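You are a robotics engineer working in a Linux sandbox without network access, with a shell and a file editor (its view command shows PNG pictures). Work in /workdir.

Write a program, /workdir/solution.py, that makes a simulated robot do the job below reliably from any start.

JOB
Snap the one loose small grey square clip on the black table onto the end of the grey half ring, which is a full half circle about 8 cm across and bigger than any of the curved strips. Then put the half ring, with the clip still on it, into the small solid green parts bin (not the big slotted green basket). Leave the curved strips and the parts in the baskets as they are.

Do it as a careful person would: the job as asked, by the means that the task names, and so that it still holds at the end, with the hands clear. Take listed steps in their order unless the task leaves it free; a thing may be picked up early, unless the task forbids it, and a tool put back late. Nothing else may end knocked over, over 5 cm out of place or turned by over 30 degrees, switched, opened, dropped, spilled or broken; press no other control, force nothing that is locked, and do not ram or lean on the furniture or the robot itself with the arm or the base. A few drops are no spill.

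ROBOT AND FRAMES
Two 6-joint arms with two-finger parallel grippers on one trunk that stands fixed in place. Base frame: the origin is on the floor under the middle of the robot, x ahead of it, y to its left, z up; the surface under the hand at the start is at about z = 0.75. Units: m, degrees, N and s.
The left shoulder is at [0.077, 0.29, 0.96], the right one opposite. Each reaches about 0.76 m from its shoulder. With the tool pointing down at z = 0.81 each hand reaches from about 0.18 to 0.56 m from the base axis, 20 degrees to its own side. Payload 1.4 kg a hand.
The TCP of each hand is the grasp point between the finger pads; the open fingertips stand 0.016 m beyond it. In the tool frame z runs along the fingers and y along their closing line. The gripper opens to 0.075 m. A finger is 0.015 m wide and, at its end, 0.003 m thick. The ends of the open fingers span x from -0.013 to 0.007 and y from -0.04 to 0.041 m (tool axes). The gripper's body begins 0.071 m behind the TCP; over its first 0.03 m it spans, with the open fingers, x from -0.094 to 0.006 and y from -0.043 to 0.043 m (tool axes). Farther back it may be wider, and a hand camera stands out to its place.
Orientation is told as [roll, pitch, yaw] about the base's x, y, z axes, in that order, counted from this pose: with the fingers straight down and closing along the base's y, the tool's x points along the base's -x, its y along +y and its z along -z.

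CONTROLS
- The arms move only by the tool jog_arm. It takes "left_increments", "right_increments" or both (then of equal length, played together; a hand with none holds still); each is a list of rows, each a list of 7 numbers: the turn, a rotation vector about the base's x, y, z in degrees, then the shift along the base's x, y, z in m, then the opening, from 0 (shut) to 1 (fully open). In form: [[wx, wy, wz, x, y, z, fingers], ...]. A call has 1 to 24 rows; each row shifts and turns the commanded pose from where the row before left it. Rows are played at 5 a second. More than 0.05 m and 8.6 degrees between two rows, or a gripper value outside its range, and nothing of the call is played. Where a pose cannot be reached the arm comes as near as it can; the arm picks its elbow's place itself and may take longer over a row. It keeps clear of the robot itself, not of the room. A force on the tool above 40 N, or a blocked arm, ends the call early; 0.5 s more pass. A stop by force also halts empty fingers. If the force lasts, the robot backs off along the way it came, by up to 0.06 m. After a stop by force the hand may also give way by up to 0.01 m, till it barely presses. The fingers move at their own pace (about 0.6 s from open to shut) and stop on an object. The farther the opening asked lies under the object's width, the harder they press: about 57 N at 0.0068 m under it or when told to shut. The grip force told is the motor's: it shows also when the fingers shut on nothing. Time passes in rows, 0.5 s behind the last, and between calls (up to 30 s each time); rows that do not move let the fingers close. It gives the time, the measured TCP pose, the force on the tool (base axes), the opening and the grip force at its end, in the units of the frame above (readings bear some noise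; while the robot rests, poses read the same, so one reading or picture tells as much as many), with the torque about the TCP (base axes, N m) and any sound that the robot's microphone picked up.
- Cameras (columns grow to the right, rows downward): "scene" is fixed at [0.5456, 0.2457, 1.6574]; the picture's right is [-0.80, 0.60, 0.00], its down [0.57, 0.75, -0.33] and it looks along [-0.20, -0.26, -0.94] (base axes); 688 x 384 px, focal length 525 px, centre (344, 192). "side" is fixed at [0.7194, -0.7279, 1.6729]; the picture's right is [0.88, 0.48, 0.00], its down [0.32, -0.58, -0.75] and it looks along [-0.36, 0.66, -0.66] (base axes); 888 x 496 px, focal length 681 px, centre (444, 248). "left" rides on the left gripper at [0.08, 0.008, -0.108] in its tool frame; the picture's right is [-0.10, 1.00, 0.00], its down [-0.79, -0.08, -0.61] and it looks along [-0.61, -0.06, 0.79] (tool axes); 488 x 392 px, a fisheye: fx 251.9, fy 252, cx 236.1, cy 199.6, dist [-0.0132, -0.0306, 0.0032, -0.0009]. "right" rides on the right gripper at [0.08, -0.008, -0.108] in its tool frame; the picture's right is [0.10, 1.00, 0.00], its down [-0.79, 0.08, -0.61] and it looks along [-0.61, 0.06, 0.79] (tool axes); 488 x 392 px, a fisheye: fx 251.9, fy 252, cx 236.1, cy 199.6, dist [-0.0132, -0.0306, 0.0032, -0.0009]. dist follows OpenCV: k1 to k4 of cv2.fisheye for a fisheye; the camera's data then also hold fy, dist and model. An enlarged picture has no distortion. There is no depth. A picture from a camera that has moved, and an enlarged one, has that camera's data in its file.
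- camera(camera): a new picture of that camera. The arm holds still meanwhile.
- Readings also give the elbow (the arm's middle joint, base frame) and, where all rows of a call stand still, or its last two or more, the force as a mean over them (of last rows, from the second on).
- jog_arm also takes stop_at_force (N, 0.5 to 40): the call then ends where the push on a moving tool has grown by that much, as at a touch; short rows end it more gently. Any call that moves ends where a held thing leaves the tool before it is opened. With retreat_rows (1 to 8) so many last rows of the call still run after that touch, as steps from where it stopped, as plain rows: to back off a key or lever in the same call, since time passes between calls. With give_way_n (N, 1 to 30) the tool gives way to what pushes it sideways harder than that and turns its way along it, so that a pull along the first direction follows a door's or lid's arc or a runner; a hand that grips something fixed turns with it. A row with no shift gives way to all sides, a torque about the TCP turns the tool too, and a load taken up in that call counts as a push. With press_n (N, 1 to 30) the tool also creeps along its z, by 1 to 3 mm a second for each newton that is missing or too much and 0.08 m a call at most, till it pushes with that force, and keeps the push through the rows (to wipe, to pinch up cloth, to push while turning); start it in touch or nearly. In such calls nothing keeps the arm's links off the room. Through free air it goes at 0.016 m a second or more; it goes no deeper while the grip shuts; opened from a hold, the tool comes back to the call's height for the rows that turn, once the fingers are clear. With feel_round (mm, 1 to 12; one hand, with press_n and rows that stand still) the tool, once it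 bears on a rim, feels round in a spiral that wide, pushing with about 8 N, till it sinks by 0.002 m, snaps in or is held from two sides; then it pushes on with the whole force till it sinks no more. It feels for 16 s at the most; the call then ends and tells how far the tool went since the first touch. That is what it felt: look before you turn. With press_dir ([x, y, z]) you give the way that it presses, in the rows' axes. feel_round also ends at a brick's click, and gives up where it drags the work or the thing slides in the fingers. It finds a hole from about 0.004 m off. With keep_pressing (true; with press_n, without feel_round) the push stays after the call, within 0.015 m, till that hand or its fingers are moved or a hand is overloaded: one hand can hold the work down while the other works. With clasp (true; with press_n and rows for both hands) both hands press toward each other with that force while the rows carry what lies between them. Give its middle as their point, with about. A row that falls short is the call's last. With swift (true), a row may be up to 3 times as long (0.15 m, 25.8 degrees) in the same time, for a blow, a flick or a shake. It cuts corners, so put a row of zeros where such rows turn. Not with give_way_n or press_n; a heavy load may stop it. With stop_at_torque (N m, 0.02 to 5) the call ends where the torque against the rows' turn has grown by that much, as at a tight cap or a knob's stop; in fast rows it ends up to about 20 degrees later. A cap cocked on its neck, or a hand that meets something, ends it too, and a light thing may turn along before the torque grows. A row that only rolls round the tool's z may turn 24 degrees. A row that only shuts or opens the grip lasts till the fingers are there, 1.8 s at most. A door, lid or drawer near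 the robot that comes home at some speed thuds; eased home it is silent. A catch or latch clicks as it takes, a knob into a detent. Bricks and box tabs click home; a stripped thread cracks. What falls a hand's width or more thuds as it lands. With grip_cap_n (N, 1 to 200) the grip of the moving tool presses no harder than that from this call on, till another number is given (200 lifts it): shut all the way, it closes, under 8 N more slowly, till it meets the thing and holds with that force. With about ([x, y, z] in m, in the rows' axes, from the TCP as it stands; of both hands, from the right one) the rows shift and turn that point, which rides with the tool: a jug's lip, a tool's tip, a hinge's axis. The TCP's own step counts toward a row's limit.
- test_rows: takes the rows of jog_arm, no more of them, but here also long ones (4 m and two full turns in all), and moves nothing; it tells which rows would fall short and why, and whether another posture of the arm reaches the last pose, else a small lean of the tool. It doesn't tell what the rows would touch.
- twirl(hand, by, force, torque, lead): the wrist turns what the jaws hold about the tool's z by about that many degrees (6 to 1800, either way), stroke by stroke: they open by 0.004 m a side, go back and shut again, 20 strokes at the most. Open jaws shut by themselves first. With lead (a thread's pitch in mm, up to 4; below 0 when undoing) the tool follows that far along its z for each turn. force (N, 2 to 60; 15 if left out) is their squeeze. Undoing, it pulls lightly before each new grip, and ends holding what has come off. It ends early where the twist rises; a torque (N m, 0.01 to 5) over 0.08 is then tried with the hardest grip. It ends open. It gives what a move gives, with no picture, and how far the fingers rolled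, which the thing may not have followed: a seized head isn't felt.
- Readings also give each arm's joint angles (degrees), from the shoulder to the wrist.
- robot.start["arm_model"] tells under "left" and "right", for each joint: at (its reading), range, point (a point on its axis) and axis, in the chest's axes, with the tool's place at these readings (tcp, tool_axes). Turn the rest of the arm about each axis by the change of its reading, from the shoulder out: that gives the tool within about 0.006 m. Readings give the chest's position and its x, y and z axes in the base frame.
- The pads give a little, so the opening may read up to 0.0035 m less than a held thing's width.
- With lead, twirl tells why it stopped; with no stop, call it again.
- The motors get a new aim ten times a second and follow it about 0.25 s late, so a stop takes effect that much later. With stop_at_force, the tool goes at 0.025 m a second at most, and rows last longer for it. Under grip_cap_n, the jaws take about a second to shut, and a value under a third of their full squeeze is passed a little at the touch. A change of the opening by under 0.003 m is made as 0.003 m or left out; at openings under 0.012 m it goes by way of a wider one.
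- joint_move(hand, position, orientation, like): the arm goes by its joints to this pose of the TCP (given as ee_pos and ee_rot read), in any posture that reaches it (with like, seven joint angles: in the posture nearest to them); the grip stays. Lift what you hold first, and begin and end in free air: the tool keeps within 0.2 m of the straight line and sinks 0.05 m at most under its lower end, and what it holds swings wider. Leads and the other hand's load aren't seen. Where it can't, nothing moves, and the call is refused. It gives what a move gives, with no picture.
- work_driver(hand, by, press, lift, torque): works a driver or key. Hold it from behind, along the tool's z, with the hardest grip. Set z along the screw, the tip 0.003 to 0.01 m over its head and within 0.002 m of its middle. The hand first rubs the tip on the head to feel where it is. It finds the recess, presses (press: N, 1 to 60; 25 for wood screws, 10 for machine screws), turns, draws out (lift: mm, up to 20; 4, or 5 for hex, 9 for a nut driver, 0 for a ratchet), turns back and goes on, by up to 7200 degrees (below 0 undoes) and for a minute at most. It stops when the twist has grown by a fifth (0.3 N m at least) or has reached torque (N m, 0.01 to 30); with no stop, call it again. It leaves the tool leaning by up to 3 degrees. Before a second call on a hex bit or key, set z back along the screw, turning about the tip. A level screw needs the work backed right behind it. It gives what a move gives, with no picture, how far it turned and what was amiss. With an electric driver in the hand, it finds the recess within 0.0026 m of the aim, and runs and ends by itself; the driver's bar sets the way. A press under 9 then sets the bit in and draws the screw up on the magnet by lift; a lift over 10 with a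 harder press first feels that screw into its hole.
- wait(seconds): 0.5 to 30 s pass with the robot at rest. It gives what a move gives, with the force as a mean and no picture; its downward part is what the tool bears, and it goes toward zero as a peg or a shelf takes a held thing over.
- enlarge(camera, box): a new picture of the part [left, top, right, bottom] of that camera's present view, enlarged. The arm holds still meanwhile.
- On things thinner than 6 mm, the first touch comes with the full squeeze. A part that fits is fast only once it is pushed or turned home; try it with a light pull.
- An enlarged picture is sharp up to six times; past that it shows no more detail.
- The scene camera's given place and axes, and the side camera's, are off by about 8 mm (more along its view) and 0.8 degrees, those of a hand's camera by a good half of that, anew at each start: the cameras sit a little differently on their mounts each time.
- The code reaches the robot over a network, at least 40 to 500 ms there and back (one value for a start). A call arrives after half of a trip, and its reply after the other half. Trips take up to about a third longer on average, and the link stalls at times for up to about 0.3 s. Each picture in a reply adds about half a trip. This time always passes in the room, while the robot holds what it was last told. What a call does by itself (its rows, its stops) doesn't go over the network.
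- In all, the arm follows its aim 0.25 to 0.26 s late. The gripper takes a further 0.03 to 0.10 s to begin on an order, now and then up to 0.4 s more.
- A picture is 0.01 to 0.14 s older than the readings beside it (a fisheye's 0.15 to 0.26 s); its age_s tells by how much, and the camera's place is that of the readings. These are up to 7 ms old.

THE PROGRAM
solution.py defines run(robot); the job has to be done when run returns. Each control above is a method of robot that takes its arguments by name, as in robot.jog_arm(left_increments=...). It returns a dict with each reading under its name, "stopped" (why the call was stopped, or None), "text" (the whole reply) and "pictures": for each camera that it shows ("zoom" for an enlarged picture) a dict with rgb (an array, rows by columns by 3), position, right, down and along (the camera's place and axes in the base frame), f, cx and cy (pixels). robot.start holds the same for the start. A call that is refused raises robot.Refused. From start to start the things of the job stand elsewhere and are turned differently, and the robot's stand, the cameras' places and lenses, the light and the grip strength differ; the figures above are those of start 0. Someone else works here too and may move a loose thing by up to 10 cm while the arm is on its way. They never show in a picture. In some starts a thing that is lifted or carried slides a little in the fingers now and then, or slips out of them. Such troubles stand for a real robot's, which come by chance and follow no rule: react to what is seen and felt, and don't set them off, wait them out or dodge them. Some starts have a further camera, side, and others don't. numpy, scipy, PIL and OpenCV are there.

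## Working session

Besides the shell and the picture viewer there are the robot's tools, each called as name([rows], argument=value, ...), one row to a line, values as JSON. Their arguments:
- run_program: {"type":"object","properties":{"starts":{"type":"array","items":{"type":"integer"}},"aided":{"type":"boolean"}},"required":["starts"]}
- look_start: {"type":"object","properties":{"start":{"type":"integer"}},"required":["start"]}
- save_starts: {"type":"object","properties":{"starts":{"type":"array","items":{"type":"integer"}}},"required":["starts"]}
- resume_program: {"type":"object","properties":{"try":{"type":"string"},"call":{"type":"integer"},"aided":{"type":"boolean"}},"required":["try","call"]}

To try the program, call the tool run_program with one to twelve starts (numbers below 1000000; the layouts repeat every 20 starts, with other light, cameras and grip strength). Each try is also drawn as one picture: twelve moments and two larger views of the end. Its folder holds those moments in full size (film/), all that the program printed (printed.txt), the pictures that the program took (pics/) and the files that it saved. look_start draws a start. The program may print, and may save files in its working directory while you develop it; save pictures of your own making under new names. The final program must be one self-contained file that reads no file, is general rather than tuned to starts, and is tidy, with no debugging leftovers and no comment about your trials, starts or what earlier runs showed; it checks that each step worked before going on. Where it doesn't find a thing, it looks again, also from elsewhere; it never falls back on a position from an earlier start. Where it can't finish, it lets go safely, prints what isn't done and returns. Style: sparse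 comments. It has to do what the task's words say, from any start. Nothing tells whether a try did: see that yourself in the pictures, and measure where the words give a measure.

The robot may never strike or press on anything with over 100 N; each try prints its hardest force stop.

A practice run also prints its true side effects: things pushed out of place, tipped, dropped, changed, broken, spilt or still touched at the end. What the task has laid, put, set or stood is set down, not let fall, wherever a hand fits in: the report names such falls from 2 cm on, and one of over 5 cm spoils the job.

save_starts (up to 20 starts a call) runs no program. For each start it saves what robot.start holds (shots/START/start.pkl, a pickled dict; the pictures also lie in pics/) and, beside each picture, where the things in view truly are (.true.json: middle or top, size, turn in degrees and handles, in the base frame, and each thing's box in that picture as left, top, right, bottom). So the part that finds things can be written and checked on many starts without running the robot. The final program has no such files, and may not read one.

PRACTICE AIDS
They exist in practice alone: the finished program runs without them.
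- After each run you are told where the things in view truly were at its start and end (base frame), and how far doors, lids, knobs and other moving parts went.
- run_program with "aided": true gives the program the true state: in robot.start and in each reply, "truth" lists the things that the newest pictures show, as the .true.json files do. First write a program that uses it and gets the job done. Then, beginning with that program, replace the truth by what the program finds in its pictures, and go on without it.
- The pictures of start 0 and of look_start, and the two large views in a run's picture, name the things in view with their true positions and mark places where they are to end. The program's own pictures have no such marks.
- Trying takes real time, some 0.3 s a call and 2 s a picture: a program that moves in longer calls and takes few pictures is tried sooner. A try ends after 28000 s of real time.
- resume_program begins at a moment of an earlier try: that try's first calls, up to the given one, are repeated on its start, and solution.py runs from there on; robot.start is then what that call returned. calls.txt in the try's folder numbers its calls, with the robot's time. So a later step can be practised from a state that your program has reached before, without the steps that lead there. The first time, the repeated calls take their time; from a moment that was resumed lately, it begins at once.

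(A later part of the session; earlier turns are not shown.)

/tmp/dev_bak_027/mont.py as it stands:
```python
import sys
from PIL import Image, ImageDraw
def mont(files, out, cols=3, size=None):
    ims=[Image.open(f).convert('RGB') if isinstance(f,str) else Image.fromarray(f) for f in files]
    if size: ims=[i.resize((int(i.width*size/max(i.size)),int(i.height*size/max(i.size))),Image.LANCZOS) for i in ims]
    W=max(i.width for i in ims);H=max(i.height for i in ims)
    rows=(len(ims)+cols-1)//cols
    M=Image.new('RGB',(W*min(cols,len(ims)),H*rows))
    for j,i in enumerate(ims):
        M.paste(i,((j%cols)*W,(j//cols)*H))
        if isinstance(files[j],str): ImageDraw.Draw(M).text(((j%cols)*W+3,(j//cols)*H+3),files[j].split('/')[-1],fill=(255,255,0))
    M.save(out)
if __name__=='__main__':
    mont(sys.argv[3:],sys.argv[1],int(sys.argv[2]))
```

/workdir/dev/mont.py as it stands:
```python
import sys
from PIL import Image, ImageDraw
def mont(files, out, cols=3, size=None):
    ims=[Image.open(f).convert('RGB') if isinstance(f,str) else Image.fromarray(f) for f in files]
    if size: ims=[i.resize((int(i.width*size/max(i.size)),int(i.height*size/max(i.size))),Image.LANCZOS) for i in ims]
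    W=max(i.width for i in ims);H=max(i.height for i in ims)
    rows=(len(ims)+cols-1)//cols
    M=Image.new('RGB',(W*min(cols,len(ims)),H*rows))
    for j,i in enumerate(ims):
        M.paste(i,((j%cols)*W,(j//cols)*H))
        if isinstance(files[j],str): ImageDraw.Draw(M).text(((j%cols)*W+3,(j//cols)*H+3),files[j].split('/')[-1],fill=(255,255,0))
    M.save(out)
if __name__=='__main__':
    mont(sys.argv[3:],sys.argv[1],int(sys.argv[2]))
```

View /tmp/m.png

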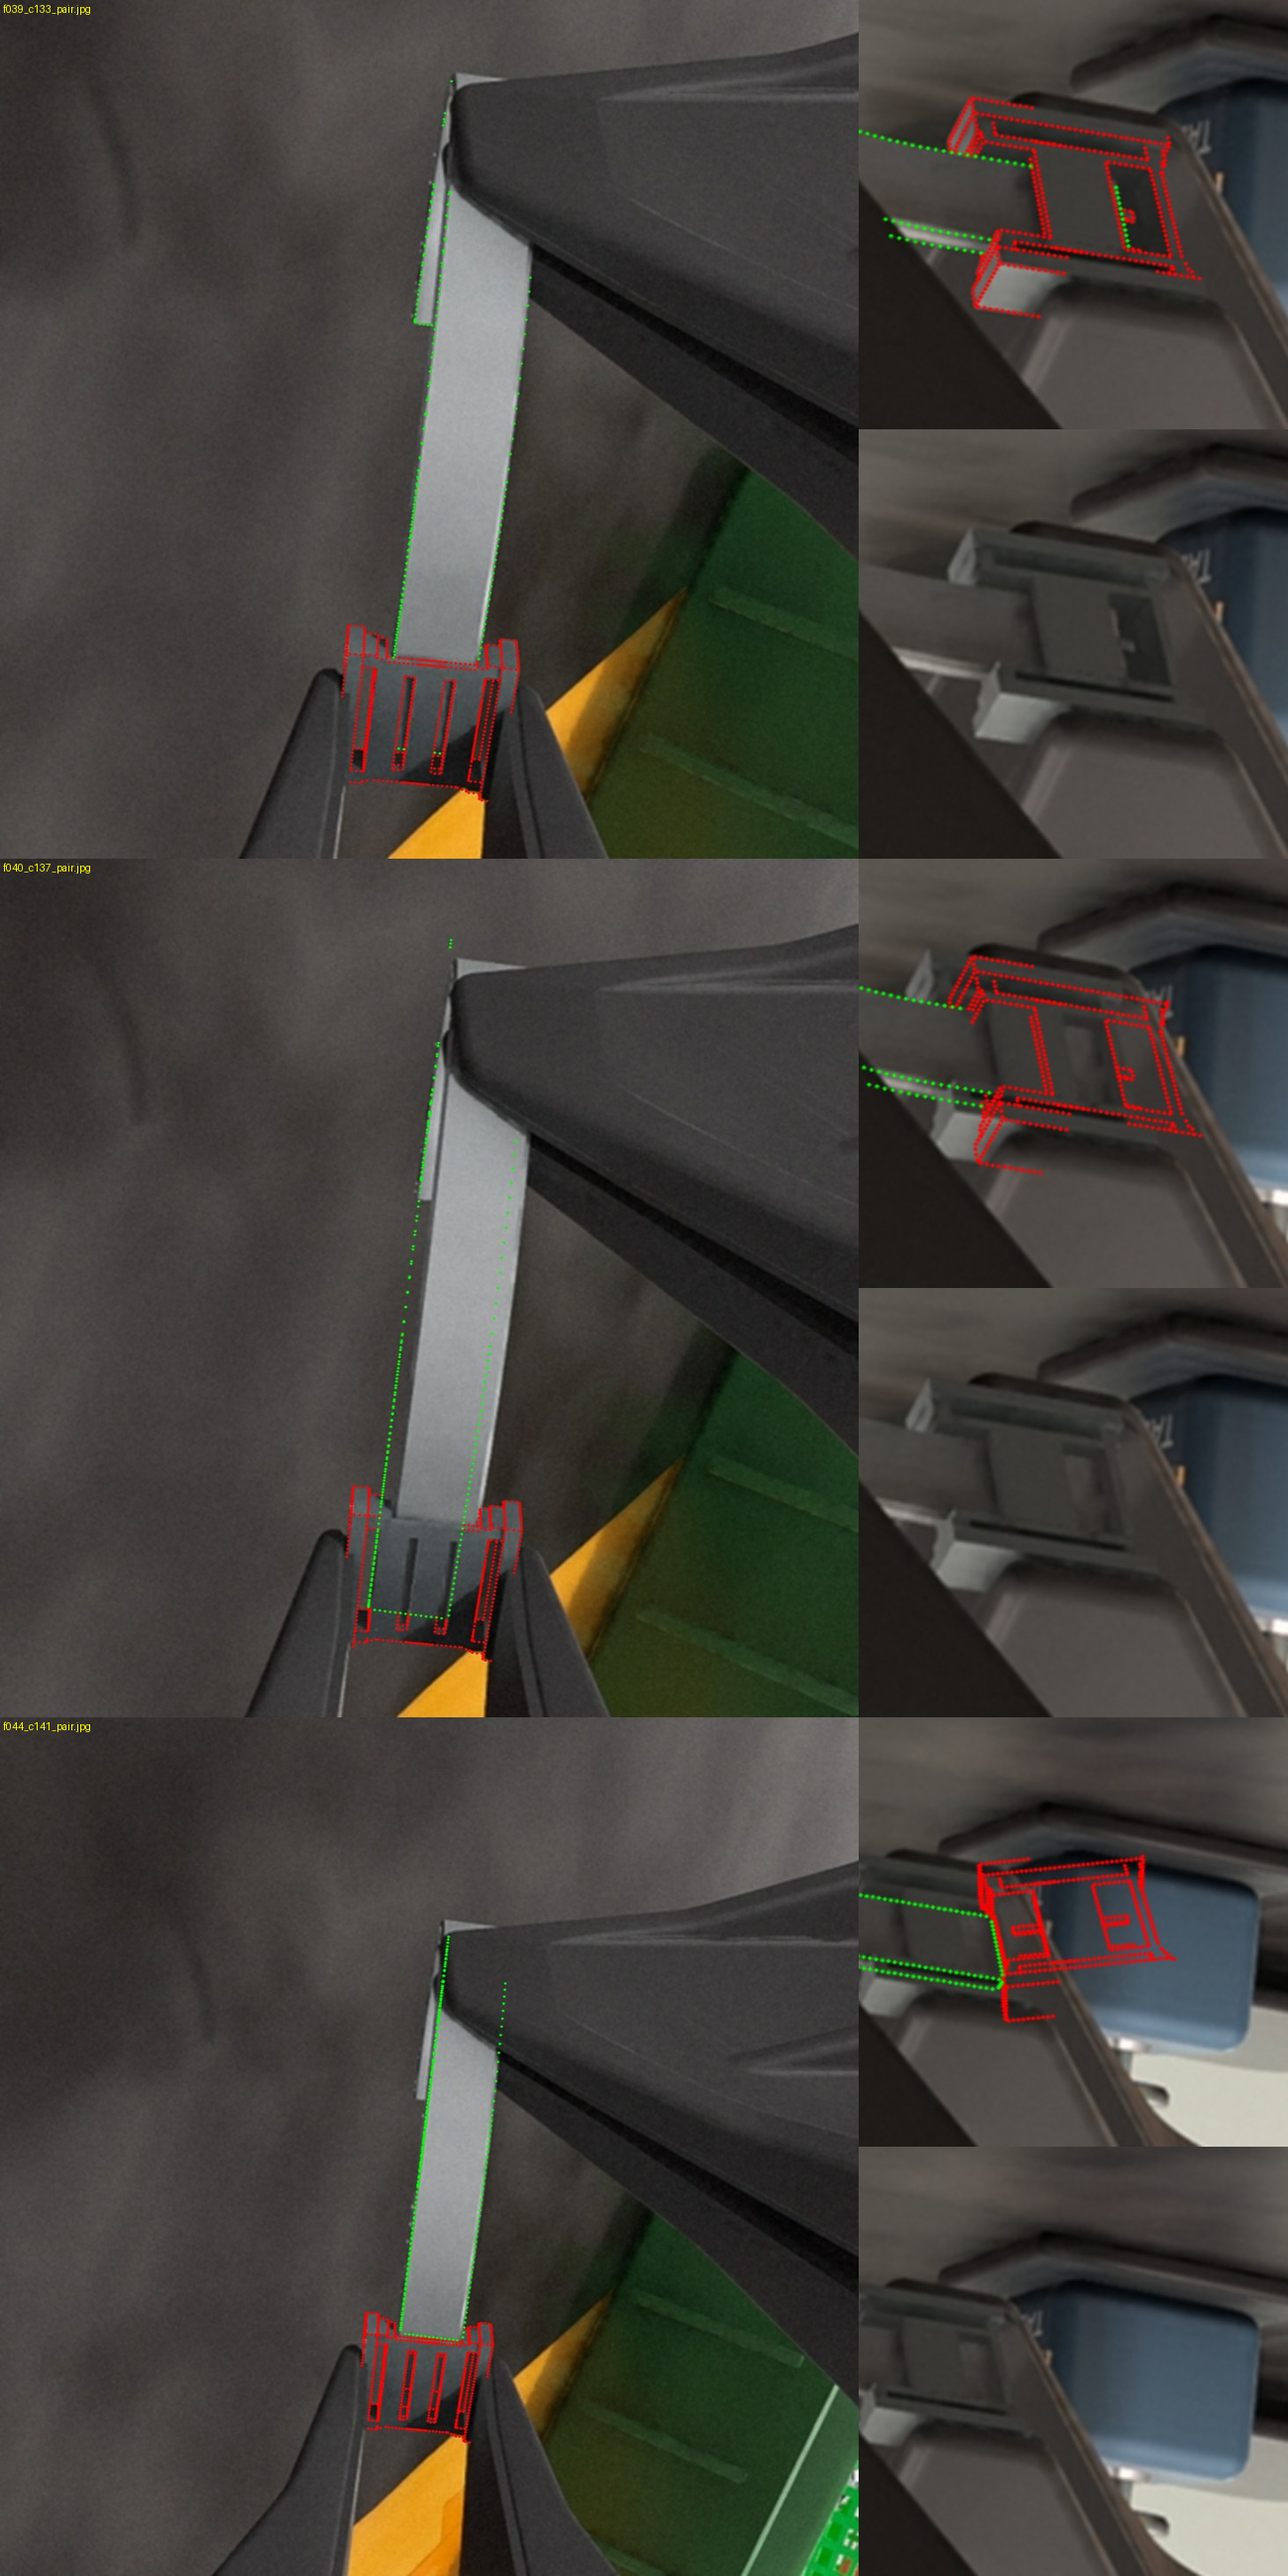

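```bash
cd /workdir; for d in runs/028_* runs/029_*; do echo "== $d"; grep -E "pair|press|attempt" $d/log.txt | cut -c1-110; done 2>/dev/null | awk '{print}' | head -130
```

```text
== runs/028_start3
[85 118] pair [0.75 0.9  0.69 0.7 ] X [34.49 -6.77 -0.  ] mm [-2.88  0.18 -1.3 ] deg 
[88 123] pair [0.76 0.96 0.67 0.7 ] X [20.6   0.13 -7.34] mm [-0.45  1.64  0.52] deg 
[92 126] pair [0.76 0.91 0.68 0.7 ] X [13.93  0.72 -3.12] mm [-0.    2.1   0.06] deg 
[95 130] pair [0.76 0.87 0.67 0.69] X [11.16 -0.51 -2.41] mm [-0.08  2.64 -0.28] deg 
[98 133] pair [0.74 0.82 0.69 0.66] X [6.84 0.16 0.23] mm [ 0.12  1.92 -1.2 ] deg 
[98 133] attempt 6.842 0.157 0.23 error [-2.16  0.01  0.38] aside -0.5
[101 137] pair [0.74 0.91 0.7  0.67] X [10.89 -1.13 -1.55] mm [ 0.34  2.16 -0.57] deg 
[104 141] pair [0.74 0.91 0.7  0.67] X [ 9.22 -1.5  -1.88] mm [ 0.09  1.89 -0.54] deg 
[107 144] pair [0.74 0.91 0.69 0.7 ] X [ 8.07  0.66 -1.43] mm [ 0.12  1.93 -0.69] deg 
[110 148] pair [0.76 0.92 0.7  0.69] X [ 8.78 -1.52 -2.62] mm [ 0.15  2.01 -0.53] deg 
[113 152] pair [0.75 0.91 0.7  0.67] X [ 9.43 -1.95 -2.13] mm [-0.01  1.92 -0.6 ] deg 
[116 155] pair [0.75 0.94 0.69 0.68] X [ 8.64 -0.45 -2.14] mm [-0.01  1.8  -0.57] deg 
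[119 159] pair [0.71 0.89 0.68 0.69] X [ 1.92 -0.29  0.1 ] mm [ 0.22  1.86 -0.79] deg 
[119 159] attempt 1.924 -0.294 0.104 error [ 0.36 -0.13  0.12] aside -0.578
[122 161] pair [0.7  0.87 0.65 0.66] X [-0.87  0.03  0.39] mm [-0.4   0.41 -0.8 ] deg 
[125 163] pair [0.7  0.89 0.64 0.7 ] X [-3.59 -0.04  0.45] mm [ 0.01  0.55 -0.48] deg 
[126 168] press 16 True
[129 170] pair [0.72 0.82 0.59 0.7 ] X [-5.28 -0.17  0.1 ] mm [0.05 0.58 0.02] deg 
== runs/028_start4
[82 114] pair [0.65 0.96 0.39 0.72] X [26.75  3.61  3.  ] mm [ 3.01  0.46 -2.14] deg SLID [3.48 0.47]
[87 121] pair [0.65 0.91 0.52 0.73] X [22.6  -0.5  -7.74] mm [-4.24 -0.07  0.43] deg SLID [3.56 0.48]
[93 126] pair [0.64 0.91 0.54 0.66] X [14.57 -0.87 -3.24] mm [-0.13  3.37 -0.17] deg 
[96 129] pair [0.63 0.91 0.55 0.64] X [11.96  0.04 -3.13] mm [0.09 2.9  0.19] deg 
[99 133] pair [0.63 0.91 0.53 0.64] X [ 9.56  0.08 -2.53] mm [0.15 2.87 0.06] deg 
[102 136] pair [0.62 0.88 0.54 0.63] X [ 9.11  0.35 -3.29] mm [-0.07  2.9   0.15] deg 
[105 140] pair [0.62 0.9  0.54 0.65] X [ 9.02 -0.53 -1.61] mm [0.28 2.47 0.03] deg 
[108 144] pair [0.59 0.86 0.51 0.63] X [ 1.55 -0.37  0.14] mm [-0.07  2.78 -0.13] deg 
[108 144] attempt 1.555 -0.368 0.14 error [-0.02  0.03 -0.41] aside -0.5
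[111 146] pair [0.6  0.88 0.47 0.64] X [-3.28 -0.19  0.38] mm [-0.16  1.85 -0.04] deg 
[112 151] press 16 True
[115 153] pair [0.58 0.87 0.43 0.62] X [-4.85 -0.13  0.36] mm [ 0.74  2.05 -0.38] deg 
== runs/028_start7
[96 117] pair [0.68 0.83 0.5  0.71] X [43.15 -9.48 24.23] mm [-2.33  3.92  2.  ] deg 
[100 122] pair [0.71 0.86 0.56 0.66] X [24.61 -2.1  -9.4 ] mm [0.82 2.34 0.31] deg 
[104 125] pair [0.73 0.88 0.56 0.6 ] X [13.55  0.59 -4.32] mm [-0.26  2.37 -0.29] deg 
[107 128] pair [0.71 0.87 0.55 0.6 ] X [ 9.3  -0.36 -2.05] mm [-0.37  1.91 -0.01] deg 
[110 131] pair [0.71 0.83 0.55 0.6 ] X [ 2.69 -0.14 -0.62] mm [-0.42  1.55 -0.61] deg 
[110 131] attempt 2.69 -0.137 -0.62 error [-0.3  -0.14  0.02] aside -0.5
[113 133] pair [0.69 0.83 0.53 0.6 ] X [ 2.03 -0.28  0.24] mm [-0.86  0.97 -1.28] deg 
[116 136] pair [0.66 0.79 0.53 0.63] X [-4.11 -0.03  0.29] mm [-0.64  1.22 -1.31] deg 
[117 140] press 16 True
[120 142] pair [0.62 0.82 0.53 0.62] X [-5.33 -0.04  0.14] mm [-1.13  1.04 -0.76] deg 
== runs/028_start9
[84 105] pair [0.71 0.98 0.69 0.82] X [33.65 -2.63 -0.94] mm [-3.56 -1.55  2.05] deg 
[174 225] pair [0.71 0.96 0.7  0.83] X [32.09 -1.15  0.57] mm [-2.92 -1.12  1.52] deg 
[180 232] pair [0.71 0.97 0.74 0.78] X [22.82  1.87 -6.11] mm [-0.16  2.3  -0.41] deg 
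[186 236] pair [0.69 0.92 0.73 0.77] X [13.35  0.21 -3.13] mm [0.37 1.95 0.04] deg 
[189 239] pair [0.69 0.93 0.74 0.76] X [ 8.76 -1.07 -3.66] mm [0.32 1.72 0.65] deg 
[192 242] pair [0.67 0.92 0.72 0.77] X [ 9.74 -0.66 -1.14] mm [0.38 1.7  0.67] deg 
[195 245] pair [0.66 0.92 0.69 0.79] X [ 3.95 -0.39  0.36] mm [-0.03  1.45  0.2 ] deg 
[195 245] attempt 3.955 -0.391 0.364 error [-0.74  0.16 -0.89] aside -0.5
[198 247] pair [0.61 0.9  0.7  0.78] X [-3.48 -0.36  0.37] mm [0.28 1.54 0.45] deg 
[199 251] press 16 True
[202 253] pair [0.61 0.93 0.67 0.75] X [-5.22 -0.22  0.28] mm [ 0.24  2.14 -0.07] deg 
== runs/029_start10
[93 130] pair [0.69 0.96 0.52 0.74] X [34.94 -4.72  5.4 ] mm [-4.38 -1.62  3.42] deg 
[99 139] pair [0.69 0.95 0.54 0.62] X [21.22  0.93 -6.94] mm [ 0.32  3.03 -0.33] deg 
[105 144] pair [0.69 0.97 0.54 0.64] X [13.45 -0.02 -2.29] mm [ 0.26  2.13 -0.05] deg 
[108 148] pair [0.69 0.97 0.54 0.66] X [10.77 -0.34 -5.11] mm [-0.43  1.87  0.24] deg 
[111 151] pair [0.66 0.96 0.54 0.65] X [ 9.89 -1.06 -3.55] mm [-0.41  2.04  0.11] deg 
[114 155] pair [0.67 0.97 0.53 0.64] X [ 8.88  0.06 -1.09] mm [-0.72  1.25  0.29] deg 
[117 159] pair [0.66 0.97 0.55 0.66] X [ 9.12 -0.48 -2.3 ] mm [-0.77  1.8   0.29] deg 
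[120 162] pair [0.6  0.96 0.54 0.65] X [ 1.79 -0.4   0.14] mm [-0.97  1.75  0.1 ] deg 
[120 162] attempt 1.79 -0.397 0.138 error [-0.12 -0.02  0.27] aside -0.5
[123 165] pair [0.62 0.95 0.53 0.66] X [-1.94 -0.31 -0.02] mm [ 0.26  1.06 -0.48] deg 
[126 167] pair [0.57 0.95 0.52 0.65] X [-4.07 -0.13  0.24] mm [-0.03  0.02 -0.45] deg 
[127 172] press 16 True
[130 174] pair [0.6  0.96 0.49 0.62] X [-5.22 -0.1  -0.09] mm [ 0.24 -0.12 -0.46] deg 
== runs/029_start12
[96 104] pair [0.7  0.91 0.64 0.79] X [34.25 -1.35 12.33] mm [3.28 2.41 2.71] deg 
[100 108] pair [0.74 0.93 0.73 0.77] X [22.73  1.02 -6.28] mm [-0.06  2.36  0.25] deg 
[103 109] pair [0.74 0.98 0.71 0.74] X [13.2   0.98 -4.51] mm [-0.18  2.05 -0.08] deg 
[106 112] pair [0.75 0.92 0.69 0.78] X [10.44 -0.27 -2.6 ] mm [-0.05  2.31 -0.48] deg 
[109 115] pair [0.74 0.85 0.66 0.79] X [ 3.26 -0.05  0.33] mm [-0.29  1.9  -0.7 ] deg 
[109 115] attempt 3.259 -0.053 0.327 error [-1.44 -0.23  0.57] aside -0.5
[112 116] pair [0.69 0.84 0.62 0.8 ] X [-2.66 -0.26  0.18] mm [-0.28  2.05 -0.67] deg 
[113 120] press 16 True
[116 122] pair [0.68 0.9  0.62 0.79] X [-5.19 -0.07  0.37] mm [ 0.29  2.11 -0.65] deg 
== runs/029_start13
[96 131] pair [0.66 0.82 0.69 0.71] X [26.77 -0.48 12.11] mm [ 2.77 -2.17 -5.6 ] deg 
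[102 138] pair [0.66 0.9  0.71 0.73] X [23.53 -0.62 -6.87] mm [ 0.08  2.29 -0.04] deg 
[106 142] pair [0.7  0.89 0.76 0.66] X [14.2  -0.15 -4.46] mm [-0.34  1.77 -0.43] deg 
[109 145] pair [0.71 0.92 0.77 0.67] X [ 8.57  1.18 -3.7 ] mm [ 0.32  1.39 -0.38] deg 
[112 148] pair [0.69 0.88 0.74 0.71] X [ 8.97 -0.98 -1.39] mm [ 0.57  1.12 -0.56] deg 
[115 152] pair [0.69 0.89 0.77 0.69] X [ 8.85  0.94 -2.09] mm [ 0.41  1.25 -0.52] deg 
[118 155] pair [0.71 0.89 0.76 0.67] X [ 8.91 -0.28 -2.82] mm [ 0.4   1.48 -0.6 ] deg 
[121 159] pair [0.67 0.85 0.75 0.71] X [ 3.11 -0.35  0.18] mm [-0.2   1.59 -1.14] deg 
[121 159] attempt 3.112 -0.349 0.184 error [ 0.09 -0.22  0.79] aside -0.5
[124 161] pair [0.61 0.86 0.67 0.75] X [-3.62 -0.06  0.34] mm [-0.23  1.43 -0.57] deg 
[125 166] press 16 True
[128 168] pair [0.67 0.84 0.67 0.75] X [-4.82  0.03  0.35] mm [-0.06  2.15 -1.21] deg 
== runs/029_start14
[105 150] pair [0.59 0.97 0.68 0.72] X [28.89  4.73  5.33] mm [-3.36 -0.07  2.14] deg 
[109 156] pair [0.66 0.96 0.67 0.65] X [24.13  1.71 -6.29] mm [ 0.08  1.95 -0.01] deg 
[114 161] pair [0.65 0.96 0.67 0.65] X [13.75  1.05 -4.5 ] mm [-0.25  2.14 -0.13] deg 
[117 164] pair [0.66 0.89 0.69 0.64] X [10.15 -2.36 -0.61] mm [0.18 1.61 0.09] deg 
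[120 168] pair [0.65 0.73 0.42 0.51] X [10.52  2.2  -0.2 ] mm [-2.    1.63 -1.63] deg SLID [0.39 2.54]
[124 168] pair [0.62 0.91 0.68 0.7 ] X [ 8.92  2.1  -2.38] mm [-3.1  -1.31 -1.41] deg 
[127 176] pair [0.64 0.93 0.68 0.68] X [ 8.6  -0.33 -3.17] mm [-1.11  1.89 -0.31] deg 
[130 180] pair [0.6  0.94 0.65 0.64] X [ 2.48 -0.34  0.17] mm [-1.48  1.36 -0.67] deg 
[130 180] attempt 2.48 -0.339 0.172 error [ 0.4  -0.17  1.14] aside -0.5
[133 182] pair [0.58 0.94 0.63 0.66] X [-3.22 -0.29  0.19] mm [-1.43  1.64 -0.62] deg 
[134 187] press 16 True
[137 189] pair [0.59 0.33 0.37 0.64] X [-2.76  1.31  1.45] mm [-2.41  0.93 -0.35] deg 
[141 189] pair [0.56 0.82 0.22 0.61] X [ 6.88 -0.24  1.33] mm [-3.38 23.78 -0.65] deg 
```

```bash
cd /workdir; grep -v "pair" runs/029_start13/log.txt | cut -c1-170 | head -40; grep -E "bin|placing" runs/029_start1[023]/log.txt | cut -c1-170
```

```text
[3 3] calibrate left 0.88 [-6.7   2.74 -1.55] mm [ 0.22 -0.65 -0.23] deg
[6 8] calibrate right 0.827 [-1.84  2.5   1.9 ] mm [0.   0.11 0.26] deg
[11 14] search bin 1.085 0.721 [476.78 241.07 750.7 ] mm [-0.06  2.69 -4.63] deg
[11 14] posts 82 0.145
[18 24] mouth 0.441
[18 24] search clip 0.891 0.884 [ 365.63 -185.37  756.21] mm [  4.8    6.2  174.98] deg
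[18 24] posts 16 0.097
[24 34] clip on 0.0
[24 34] search ring 0.659 0.518 [378.18  -9.48 758.1 ] mm [-89.56 -12.02  22.48] deg
[24 34] posts 0 1.0
[30 46] sight ring 0.5 [4.13 6.03 9.09] mm [-1.13 -1.99  0.59] deg
[35 51] sight ring 0.42 [-1.78 -4.47 -4.08] mm [ 1.68 -1.13 -1.3 ] deg
[35 51] TROUBLE the ring is no longer where it was
[40 58] clip on -0.436
[40 58] search ring 0.958 0.911 [363.89 -43.97 756.3 ] mm [-66.86 -69.05  71.02] deg
[40 58] posts 0 1.0
[44 67] sight ring 0.902 [-1.15  0.89 -4.91] mm [ 0.46  0.06 -0.36] deg
[49 72] sight ring 0.78 [ 1.12 -0.71 -2.3 ] mm [ 0.02 -0.2   0.02] deg
[54 77] sight ring 0.791 [-0.11  0.17 -0.41] mm [-0.05  0.02  0.14] deg
[58 82] touch 11.517 [ 8.5 11.6 11.7 11.9]
[59 82] sight ring 0.784 [0.15 0.96 0.09] mm [ 0.4   0.77 -0.34] deg
[59 82] at [0.94 0.51 0.75] mm [ 0.38  0.77 -0.18] deg
[62 86] held ring 0.755 [ 1.33 -0.65  1.77] mm [-0.27  1.56  0.89] deg
[69 99] mouth 0.443
[69 99] sight clip 0.804 [-7.78 -9.99  1.71] mm [-1.84 -0.12  0.75] deg
[74 105] mouth 0.569
[74 105] sight clip 0.821 [ 0.4  -1.86  0.22] mm [-0.26 -0.26  0.04] deg
[78 108] mouth 0.626
[78 108] sight clip 0.804 [ 0.03 -0.6   0.27] mm [ 0.23 -0.11 -0.06] deg
[81 112] touch 11.334 [10.9 11.5 11.6]
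[82 112] mouth 0.698
[82 112] sight clip 0.788 [-0.85 -0.42 -0.36] mm [ 0.2  -0.03 -0.05] deg
[82 112] at [ 0.05 -0.4  -0.13] mm [ 0.57 -0.42 -0.27] deg
[85 117] held clip 0.727 [0.04 0.15 0.38] mm [-0.05 -0.52  0.42] deg
[90 127] held ring 0.73 [-0.07  0.42 -0.1 ] mm [-0.64 -0.15 -0.05] deg
[93 131] held clip 0.597 [-0.16 -0.02 -0.25] mm [-0.02  0.12  0.1 ] deg
[94 131] held ring 0.695 [ 0.    0.04 -0.03] mm [-0.07 -0.05 -0.07] deg
[121 159] attempt 3.112 -0.349 0.184 error [ 0.09 -0.22  0.79] aside -0.5
[125 166] TEXT heard: snap
[125 166] press 16 True
runs/029_start10/log.txt:[12 16] search bin 1.084 0.744 [493.88 283.53 750.07] mm [-1.71 -0.35 95.24] deg
runs/029_start10/log.txt:[134 180] placing 11.918 [505.33 272.24 776.8 ] mm [ -3.36 -12.24  39.94] deg
runs/029_start10/log.txt:[140 192] sight bin 0.717 [ 1.35 -0.94  0.31] mm [-0.08 -0.05 -0.53] deg
runs/029_start10/log.txt:[145 199] sight bin 0.579 [-1.2   1.56  0.41] mm [ 0.54  0.84 -0.16] deg
runs/029_start10/log.txt:[147 201] sight bin 0.561 [-1.03  0.68  0.  ] mm [0.1  0.21 0.03] deg
runs/029_start10/log.txt:[159 217] search bin 1.066 0.711 [491.99 282.37 753.69] mm [-1.4  -0.01 94.42] deg
runs/029_start10/log.txt:[159 217] in bin [ 28.61 -30.63   3.5 ] mm [  -8.54  118.   -122.95] deg [ -0.52 -10.25   1.34]
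runs/029_start12/log.txt:[13 15] search bin 1.135 0.39 [582.05 205.6  754.33] mm [-7.38  8.76 63.31] deg
runs/029_start12/log.txt:[14 15] search bin 0.752 0.37 [582.83 203.66 757.06] mm [-2.98 10.04 66.01] deg
runs/029_start12/log.txt:[18 19] search bin 1.077 0.44 [579.02 219.8  748.94] mm [ 2.92  1.15 66.46] deg
runs/029_start12/log.txt:[19 19] search bin 0.655 0.259 [585.01 232.61 773.32] mm [ 7.05 -2.75 65.91] deg
runs/029_start12/log.txt:[23 24] search bin 1.023 0.823 [544.26 238.04 747.76] mm [  -1.26    2.81 -114.15] deg
runs/029_start12/log.txt:[120 126] placing 13.344 [543.54 220.89 778.14] mm [ -5.04 -10.32  40.44] deg
runs/029_start12/log.txt:[126 135] sight bin 0.719 [ 0.46  4.31 -3.26] mm [ 0.32 -1.45  0.24] deg
runs/029_start12/log.txt:[128 138] sight bin 0.589 [-0.84  3.11 -1.56] mm [-1.54  0.09  0.52] deg
runs/029_start12/log.txt:[130 139] sight bin 0.58 [ 1.36 -0.43  1.12] mm [-0.31 -0.21 -0.01] deg
runs/029_start12/log.txt:[133 142] sight bin 0.474 [-1.11  2.31  0.23] mm [0.3  0.55 1.63] deg
runs/029_start12/log.txt:[144 154] search bin 1.105 0.375 [599.94 209.67 741.9 ] mm [-3.3   3.23 64.25] deg
runs/029_start12/log.txt:[145 154] search bin 0.757 0.319 [586.1  205.26 753.04] mm [-5.46 12.2  65.94] deg
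runs/029_start12/log.txt:[149 158] search bin 1.115 0.764 [542.02 236.13 745.86] mm [  -3.29    1.59 -113.24] deg
runs/029_start12/log.txt:[149 158] in bin [-34.23  -0.6    4.42] mm [-84.3  -29.22  36.1 ] deg [ 1.2  -2.94  1.66]
runs/029_start13/log.txt:[11 14] search bin 1.085 0.721 [476.78 241.07 750.7 ] mm [-0.06  2.69 -4.63] deg
runs/029_start13/log.txt:[131 172] placing 15.385 [487.18 227.32 775.74] mm [-4.43 -5.04 91.16] deg
runs/029_start13/log.txt:[139 186] sight bin 0.595 [ 5.02 -5.07 -2.43] mm [-0.75  0.84 -0.53] deg
runs/029_start13/log.txt:[142 191] sight bin 0.556 [ 0.18 -2.03  0.32] mm [ 0.12  0.01 -0.37] deg
runs/029_start13/log.txt:[144 192] sight bin 0.516 [-0.03 -0.25 -0.08] mm [0.02 0.07 0.09] deg
runs/029_start13/log.txt:[147 195] sight bin 0.562 [2.38 0.71 0.58] mm [ 0.21  0.06 -0.04] deg
runs/029_start13/log.txt:[151 199] sight bin 0.525 [2.14 1.64 1.3 ] mm [-0.11 -1.94  0.21] deg
runs/029_start13/log.txt:[163 215] search bin 1.045 0.683 [481.32 237.43 749.65] mm [-0.94  2.29 -5.52] deg
runs/029_start13/log.txt:[163 215] in bin [-21.83  16.84   2.96] mm [-85.91  14.82 -11.5 ] deg [ -5.46 -14.69   0.49]
```

```bash
cd /workdir; cat dev/t16.py; ls runs/029_start12 | head -30; ls runs/029_start13 | head -12; python3 - <<'E'
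import sys,glob; sys.path.insert(0,'dev')
from mont import mont
d='runs/029_start12/'
fs=sorted(glob.glob(d+'f*_c012_*'))[:1]+sorted(glob.glob(d+'f*_c013_*'))+sorted(glob.glob('runs/029_start13/f*_c02[34]_*'))
print(fs)
mont(fs,'/tmp/m.png',4,380)
E
```

```text
from t10 import *
from mont import mont
END={'028_start3':(0.499,0.242,-12,130),'028_start9':(0.443,0.288,-32,205)}
def greened(pic):
    r,g,b=np.moveaxis(cv2.GaussianBlur(pic['rgb'].astype(np.float32),(0,0),0.7),2,0)
    w=np.clip((g/(r+1)-0.8)/0.25,0,1)*np.clip((g/(b+1)-1.05)/0.15,0,1)
    return dict(pic,rgb=(pic['rgb']*w[...,None]+(1-w[...,None])*[90,0,90]).astype(np.uint8))
def cases():
    for run in sorted(glob.glob('/workdir/runs/028_*'))+sorted(glob.glob('/workdir/runs/027_start[1256]')):
        run=os.path.basename(run); n=int(run.split('start')[1])
        b=truth(n)['green spare bin']
        for l in open(f'/workdir/runs/{run}/log.txt'):
            if 'search bin' in l or 'sight bin' in l:
                c=int(l[1:].split()[0]); x,y,a=*b['centre'][:2],b['yaw']
                if run in END and c>END[run][3]: x,y,a=END[run][:3]
                yield run,c,l.split()[2],frame(turn(EZ,a),[x,y,TABLE])
def cover(pic,run):
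    st=pickle.load(open(f'/workdir/shots/{int(run.split("start")[1])}/start.pkl','rb'))
    c=Cell(FakeRobot(int(run.split("start")[1]))); hand=camera_frame(pic)@inv(c.arms[1].mount)
    return lambda P,e: behind_fingers(apply(inv(hand),P),apply(inv(hand),e),0.002)
if __name__=='__main__':
    ims=[]; last=None
    for run,c,kind,B in cases():
        if (run,kind)==last and run!='028_start3': continue
        last=(run,kind)
        pic=pic_of(run,c); cov=cover(pic,run); out=[]
        for p in (pic,greened(pic)):
            v=View(p)
            s=[locate(v,BIN,[G],0.03,8,0.02,cov,80) for G in (B@frame(turn(EZ,180)),shift([0.03,-0.08,0])@B,shift([-0.08,-0.02,0])@B,B)]
            out.append('right %.2f (%3.0f) turned %.2f off %.2f %.2f'%(s[3][0],norm((s[3][1]-B)[:3,3])/MM,s[0][0],s[1][0],s[2][0]))
        ims.append(DBG['last']); print(run,c,kind,' || '.join(out),flush=True)
    mont(ims[:12],'/tmp/m.png',4,360)
calls.txt
f001_c012_wide.jpg
f002_c013_other.jpg
f003_c013_other.jpg
f004_c013_other.jpg
f005_c013_other.jpg
f006_c013_other.jpg
f007_c014_other.jpg
f008_c014_other.jpg
f009_c014_other.jpg
f010_c014_other.jpg
f011_c014_other.jpg
f012_c017_wide.jpg
f013_c018_other.jpg
f014_c018_other.jpg
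f015_c018_other.jpg
f016_c018_other.jpg
f017_c018_other.jpg
f018_c019_other.jpg
f019_c019_other.jpg
f020_c019_other.jpg
f021_c019_other.jpg
f022_c019_other.jpg
f023_c022_wide.jpg
f024_c023_other.jpg
f025_c023_other.jpg
f026_c023_other.jpg
f027_c023_other.jpg
f028_c023_other.jpg
f029_c028_wide.jpg
calls.txt
f001_c010_wide.jpg
f002_c011_other.jpg
f003_c011_other.jpg
f004_c011_other.jpg
f005_c011_other.jpg
f006_c011_other.jpg
f007_c017_wide.jpg
f008_c018_clip.jpg
f009_c018_clip.jpg
f010_c023_wide.jpg
f011_c024_ring.jpg
['runs/029_start12/f001_c012_wide.jpg', 'runs/029_start12/f002_c013_other.jpg', 'runs/029_start12/f003_c013_other.jpg', 'runs/029_start12/f004_c013_other.jpg', 'runs/029_start12/f005_c013_other.jpg', 'runs/029_start12/f006_c013_other.jpg', 'runs/029_start13/f010_c023_wide.jpg', 'runs/029_start13/f011_c024_ring.jpg']
```

View /tmp/m.png

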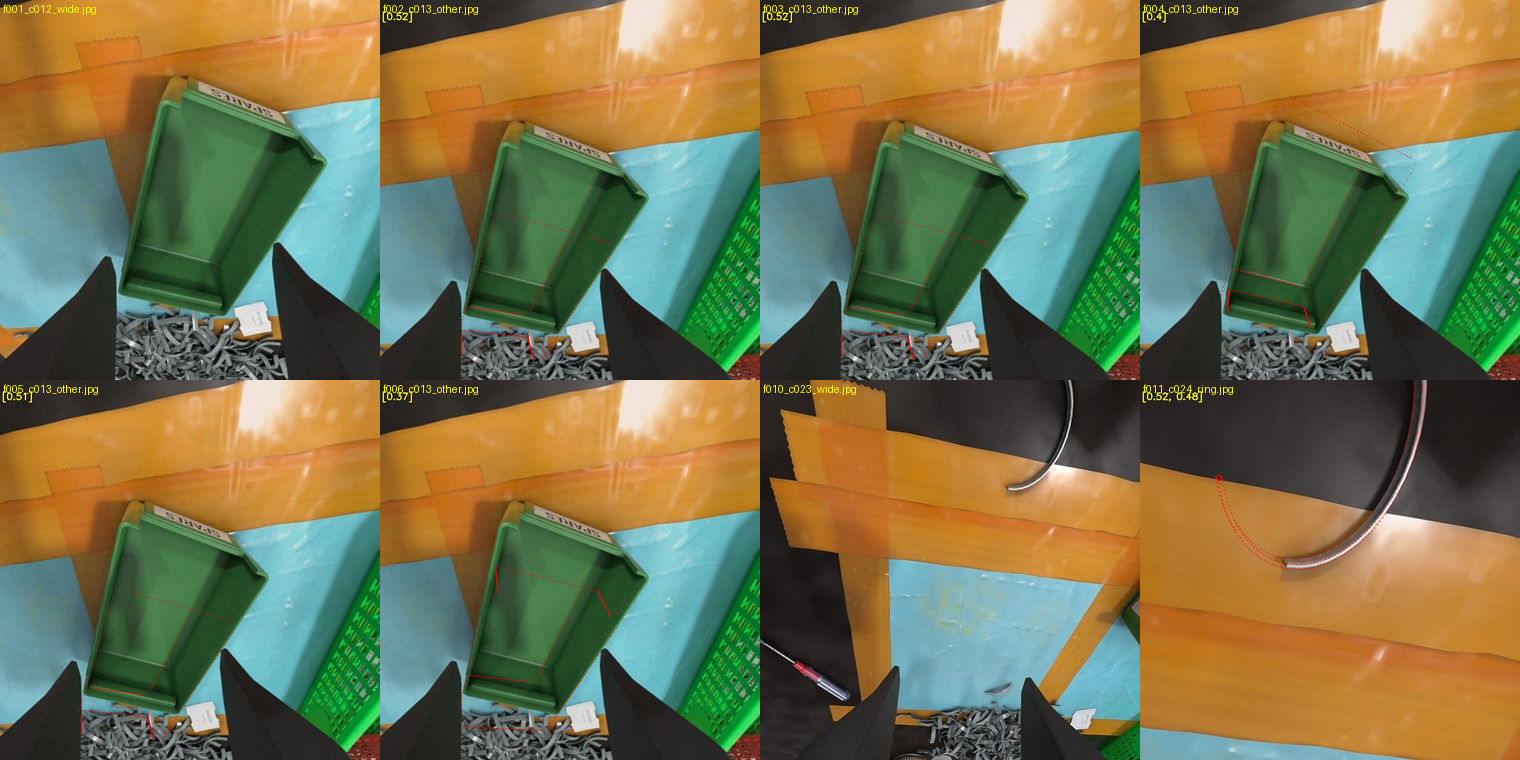

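```bash
cd /workdir; grep -hE "search ring|clip on" runs/02[6789]*/log.txt | cut -c1-100 | paste - - | awk '{print $1,$2,$5,$10,$11}' | column -c 200; grep -h "sight ring" runs/02[6789]*/log.txt | awk '{printf "%s ", $5}'; echo;  grep -h "held ring" runs/02[6789]*/log.txt | awk '{printf "%s ", $5}'; echo;  grep -h "held clip" runs/02[6789]*/log.txt | awk '{printf "%s ", $5}'; echo; grep -h "sight clip" runs/02[6789]*/log.txt | awk '{printf "%s ", $5}'
```

```text
0.926 0.834 0.84 0.815 0.695 0.899 0.793 0.829 0.813 0.618 0.892 0.789 0.805 0.8 0.797 0.795 0.919 0.886 0.865 0.873 0.86 0.93 0.878 0.883 0.894 0.934 0.895 0.895 0.898 0.933 0.876 0.906 0.895 0.926 0.904 0.897 0.904 0.897 0.931 0.912 0.886 0.898 0.93 0.884 0.9 0.892 0.926 0.881 0.896 0.9 0.933 0.895 0.896 0.907 0.898 0.93 0.903 0.901 0.896 0.929 0.884 0.899 0.894 0.928 0.904 0.895 0.904 0.925 0.844 0.824 0.836 0.818 0.929 0.906 0.902 0.898 0.929 0.892 0.898 0.895 0.93 0.882 0.894 0.897 0.929 0.882 0.9 0.9 0.909 0.847 0.93 0.884 0.903 0.896 0.879 0.8 0.81 0.806 0.701 0.884 0.78 0.813 0.796 0.637 0.891 0.804 0.805 0.812 0.522 0.262 0.529 0.421 0.544 0.414 0.475 0.553 0.36 0.467 0.53 0.394 0.489 0.504 0.366 0.51 0.233 0.55 0.461 0.473 0.552 0.46 0.501 0.182 0.502 0.425 0.511 0.422 0.521 0.413 0.513 0.419 0.507 0.417 0.535 0.443 0.518 0.121 0.508 0.287 0.503 0.398 0.536 0.486 0.525 0.407 0.579 0.074 0.593 0.281 0.482 0.474 0.488 0.328 0.324 0.359 0.301 0.332 0.277 0.903 0.798 0.793 0.785 0.79 0.871 0.781 0.769 0.764 0.899 0.779 0.808 0.768 0.815 0.804 0.914 0.807 0.784 0.81 0.873 0.779 0.756 0.788 0.772 0.905 0.785 0.808 0.803 0.8 0.5 0.42 0.902 0.78 0.791 0.784 0.902 0.781 0.793 0.791 
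0.793 0.748 0.706 0.501 0.769 0.73 0.782 0.718 0.738 0.545 0.846 0.861 0.867 0.857 0.87 0.869 0.874 0.871 0.716 0.864 0.877 0.87 0.862 0.859 0.876 0.872 0.877 0.87 0.861 0.858 0.74 0.86 0.712 0.857 0.762 0.762 0.868 0.863 0.864 0.856 0.863 0.87 0.857 0.855 0.864 0.868 0.771 0.789 0.786 0.732 0.721 0.721 0.687 0.675 0.718 0.49 0.678 0.646 0.772 0.765 0.716 0.645 0.729 0.75 0.713 0.735 0.745 0.707 0.555 0.617 0.591 0.765 0.686 0.663 0.543 0.778 0.806 0.815 0.823 0.795 0.731 0.804 0.787 0.728 0.732 0.742 0.696 0.56 0.68 0.63 0.776 0.746 0.775 0.743 0.757 0.738 0.755 0.73 0.695 0.701 0.761 0.666 0.754 0.76 0.725 0.712 0.612 
0.684 0.68 0.695 0.585 0.752 0.673 0.798 0.729 0.725 0.764 0.701 0.758 0.717 0.761 0.706 0.833 0.664 0.748 0.608 0.77 0.702 0.676 0.687 0.673 0.526 0.563 0.575 0.727 0.666 0.659 0.805 0.618 0.821 0.628 0.727 0.597 0.75 0.581 0.649 0.563 0.56 
0.746 0.823 0.818 0.788 0.804 0.827 0.798 0.799 0.858 0.822 0.83 0.813 0.83 0.832 0.873 0.887 0.881 0.863 0.783 0.837 0.824 0.794 0.884 0.891 0.85 0.854 0.874 0.892 0.825 0.813 0.79 0.834 0.9 0.893 0.866 0.799 0.848 0.838 0.817 0.856 0.848 0.829 0.857 0.854 0.869 0.882 0.845 0.84 0.854 0.832 0.769 0.857 0.879 0.884 0.87 0.844 0.857 0.88 0.865 0.836 0.87 0.886 0.876 0.804 0.821 0.804 0.788 0.844 0.881 0.822 0.83 0.809 0.791 bash: column: command not found
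```

```bash
cd /workdir; grep -E "search ring|clip on" runs/02[789]*/log.txt | cut -c6-62 | sed 's/\/log.txt:/ /' | paste - - | awk '{print $1,$2,$6,$12,$13}' | paste - - -
```

```text
027_start1 [14 0.939 search ring	027_start3 [14 0.955 search ring	027_start3 [216 0.975 319] search
027_start3 [280 0.974 389] search	027_start3 [345 0.975 463] search	027_start3 [401 0.974 530] search
027_start3 [466 0.972 608] search	027_start3 [526 0.97 688] search	027_start3 [598 0.975 776] search
027_start3 [664 0.974 846] search	027_start3 [730 0.971 21] search	027_start6 [17 0.957 search ring
027_start7 [130 0.641 search ring	027_start7 [146 0.652 search ring	027_start7 [168 0.687 search ring
027_start7 [178 0.724 search ring	027_start7 [193 0.666 search ring	027_start7 [216 0.696 search ring
027_start7 [226 0.685 search ring	027_start7 [241 0.692 search ring	027_start7 [256 0.645 search ring
027_start7 [278 0.707 search ring	027_start7 [306 0.666 search ring	027_start7 [332 0.665 search ring
027_start7 [361 0.622 search ring	027_start7 [387 0.627 search ring	027_start7 [414 0.587 search ring
027_start7 [428 0.654 search ring	027_start7 [456 0.658 search ring	027_start7 [471 0.614 search ring
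027_start7 [476 0.629 search ring	027_start7 [481 0.662 search ring	027_start7 [502 0.648 search ring
027_start7 [519 0.625 search ring	027_start7 [523 0.703 search ring	027_start7 [536 0.642 search ring
027_start7 [544 0.702 search ring	027_start7 [557 0.716 search ring	027_start7 [565 0.758 search ring
027_start7 [577 0.714 search ring	027_start7 [582 0.574 search ring	027_start7 [595 0.667 search ring
027_start7 [600 0.627 search ring	027_start7 [617 0.652 search ring	027_start7 [622 0.613 search ring
028_start3 [24 -0.392 0.952 0.92	028_start3 [167 0.603 0.724 0.59	028_start4 [23 -0.351 0.964 0.886
028_start4 [141 -0.002 0.52 0	028_start4 [148 0.088 0.541 0	028_start4 [155 0.728 0.541 0.603
028_start7 [22 -0.388 0.933 0.902	028_start7 [132 0.611 0.629 0.591	028_start9 [24 -0.413 0.967 0.908
028_start9 [238 0.589 0.933 0.694	029_start10 [25 -0.19 0.936 0.837	029_start10 [156 0.615 0.736 0.65
029_start12 [35 -0.389 0.96 0.902	029_start12 [141 0.71 0.736 0.588	029_start13 [24 0.0 0.659 0.518
029_start13 [40 -0.436 0.958 0.911	029_start13 [160 0.606 0.632 0.671	029_start14 [30 -0.323 0.95 0.895
029_start14 [157 0.014 0.569 0.246	029_start14 [181 0.308 0.536 0.282	029_start14 [187 0.038 0.582 0.238
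```

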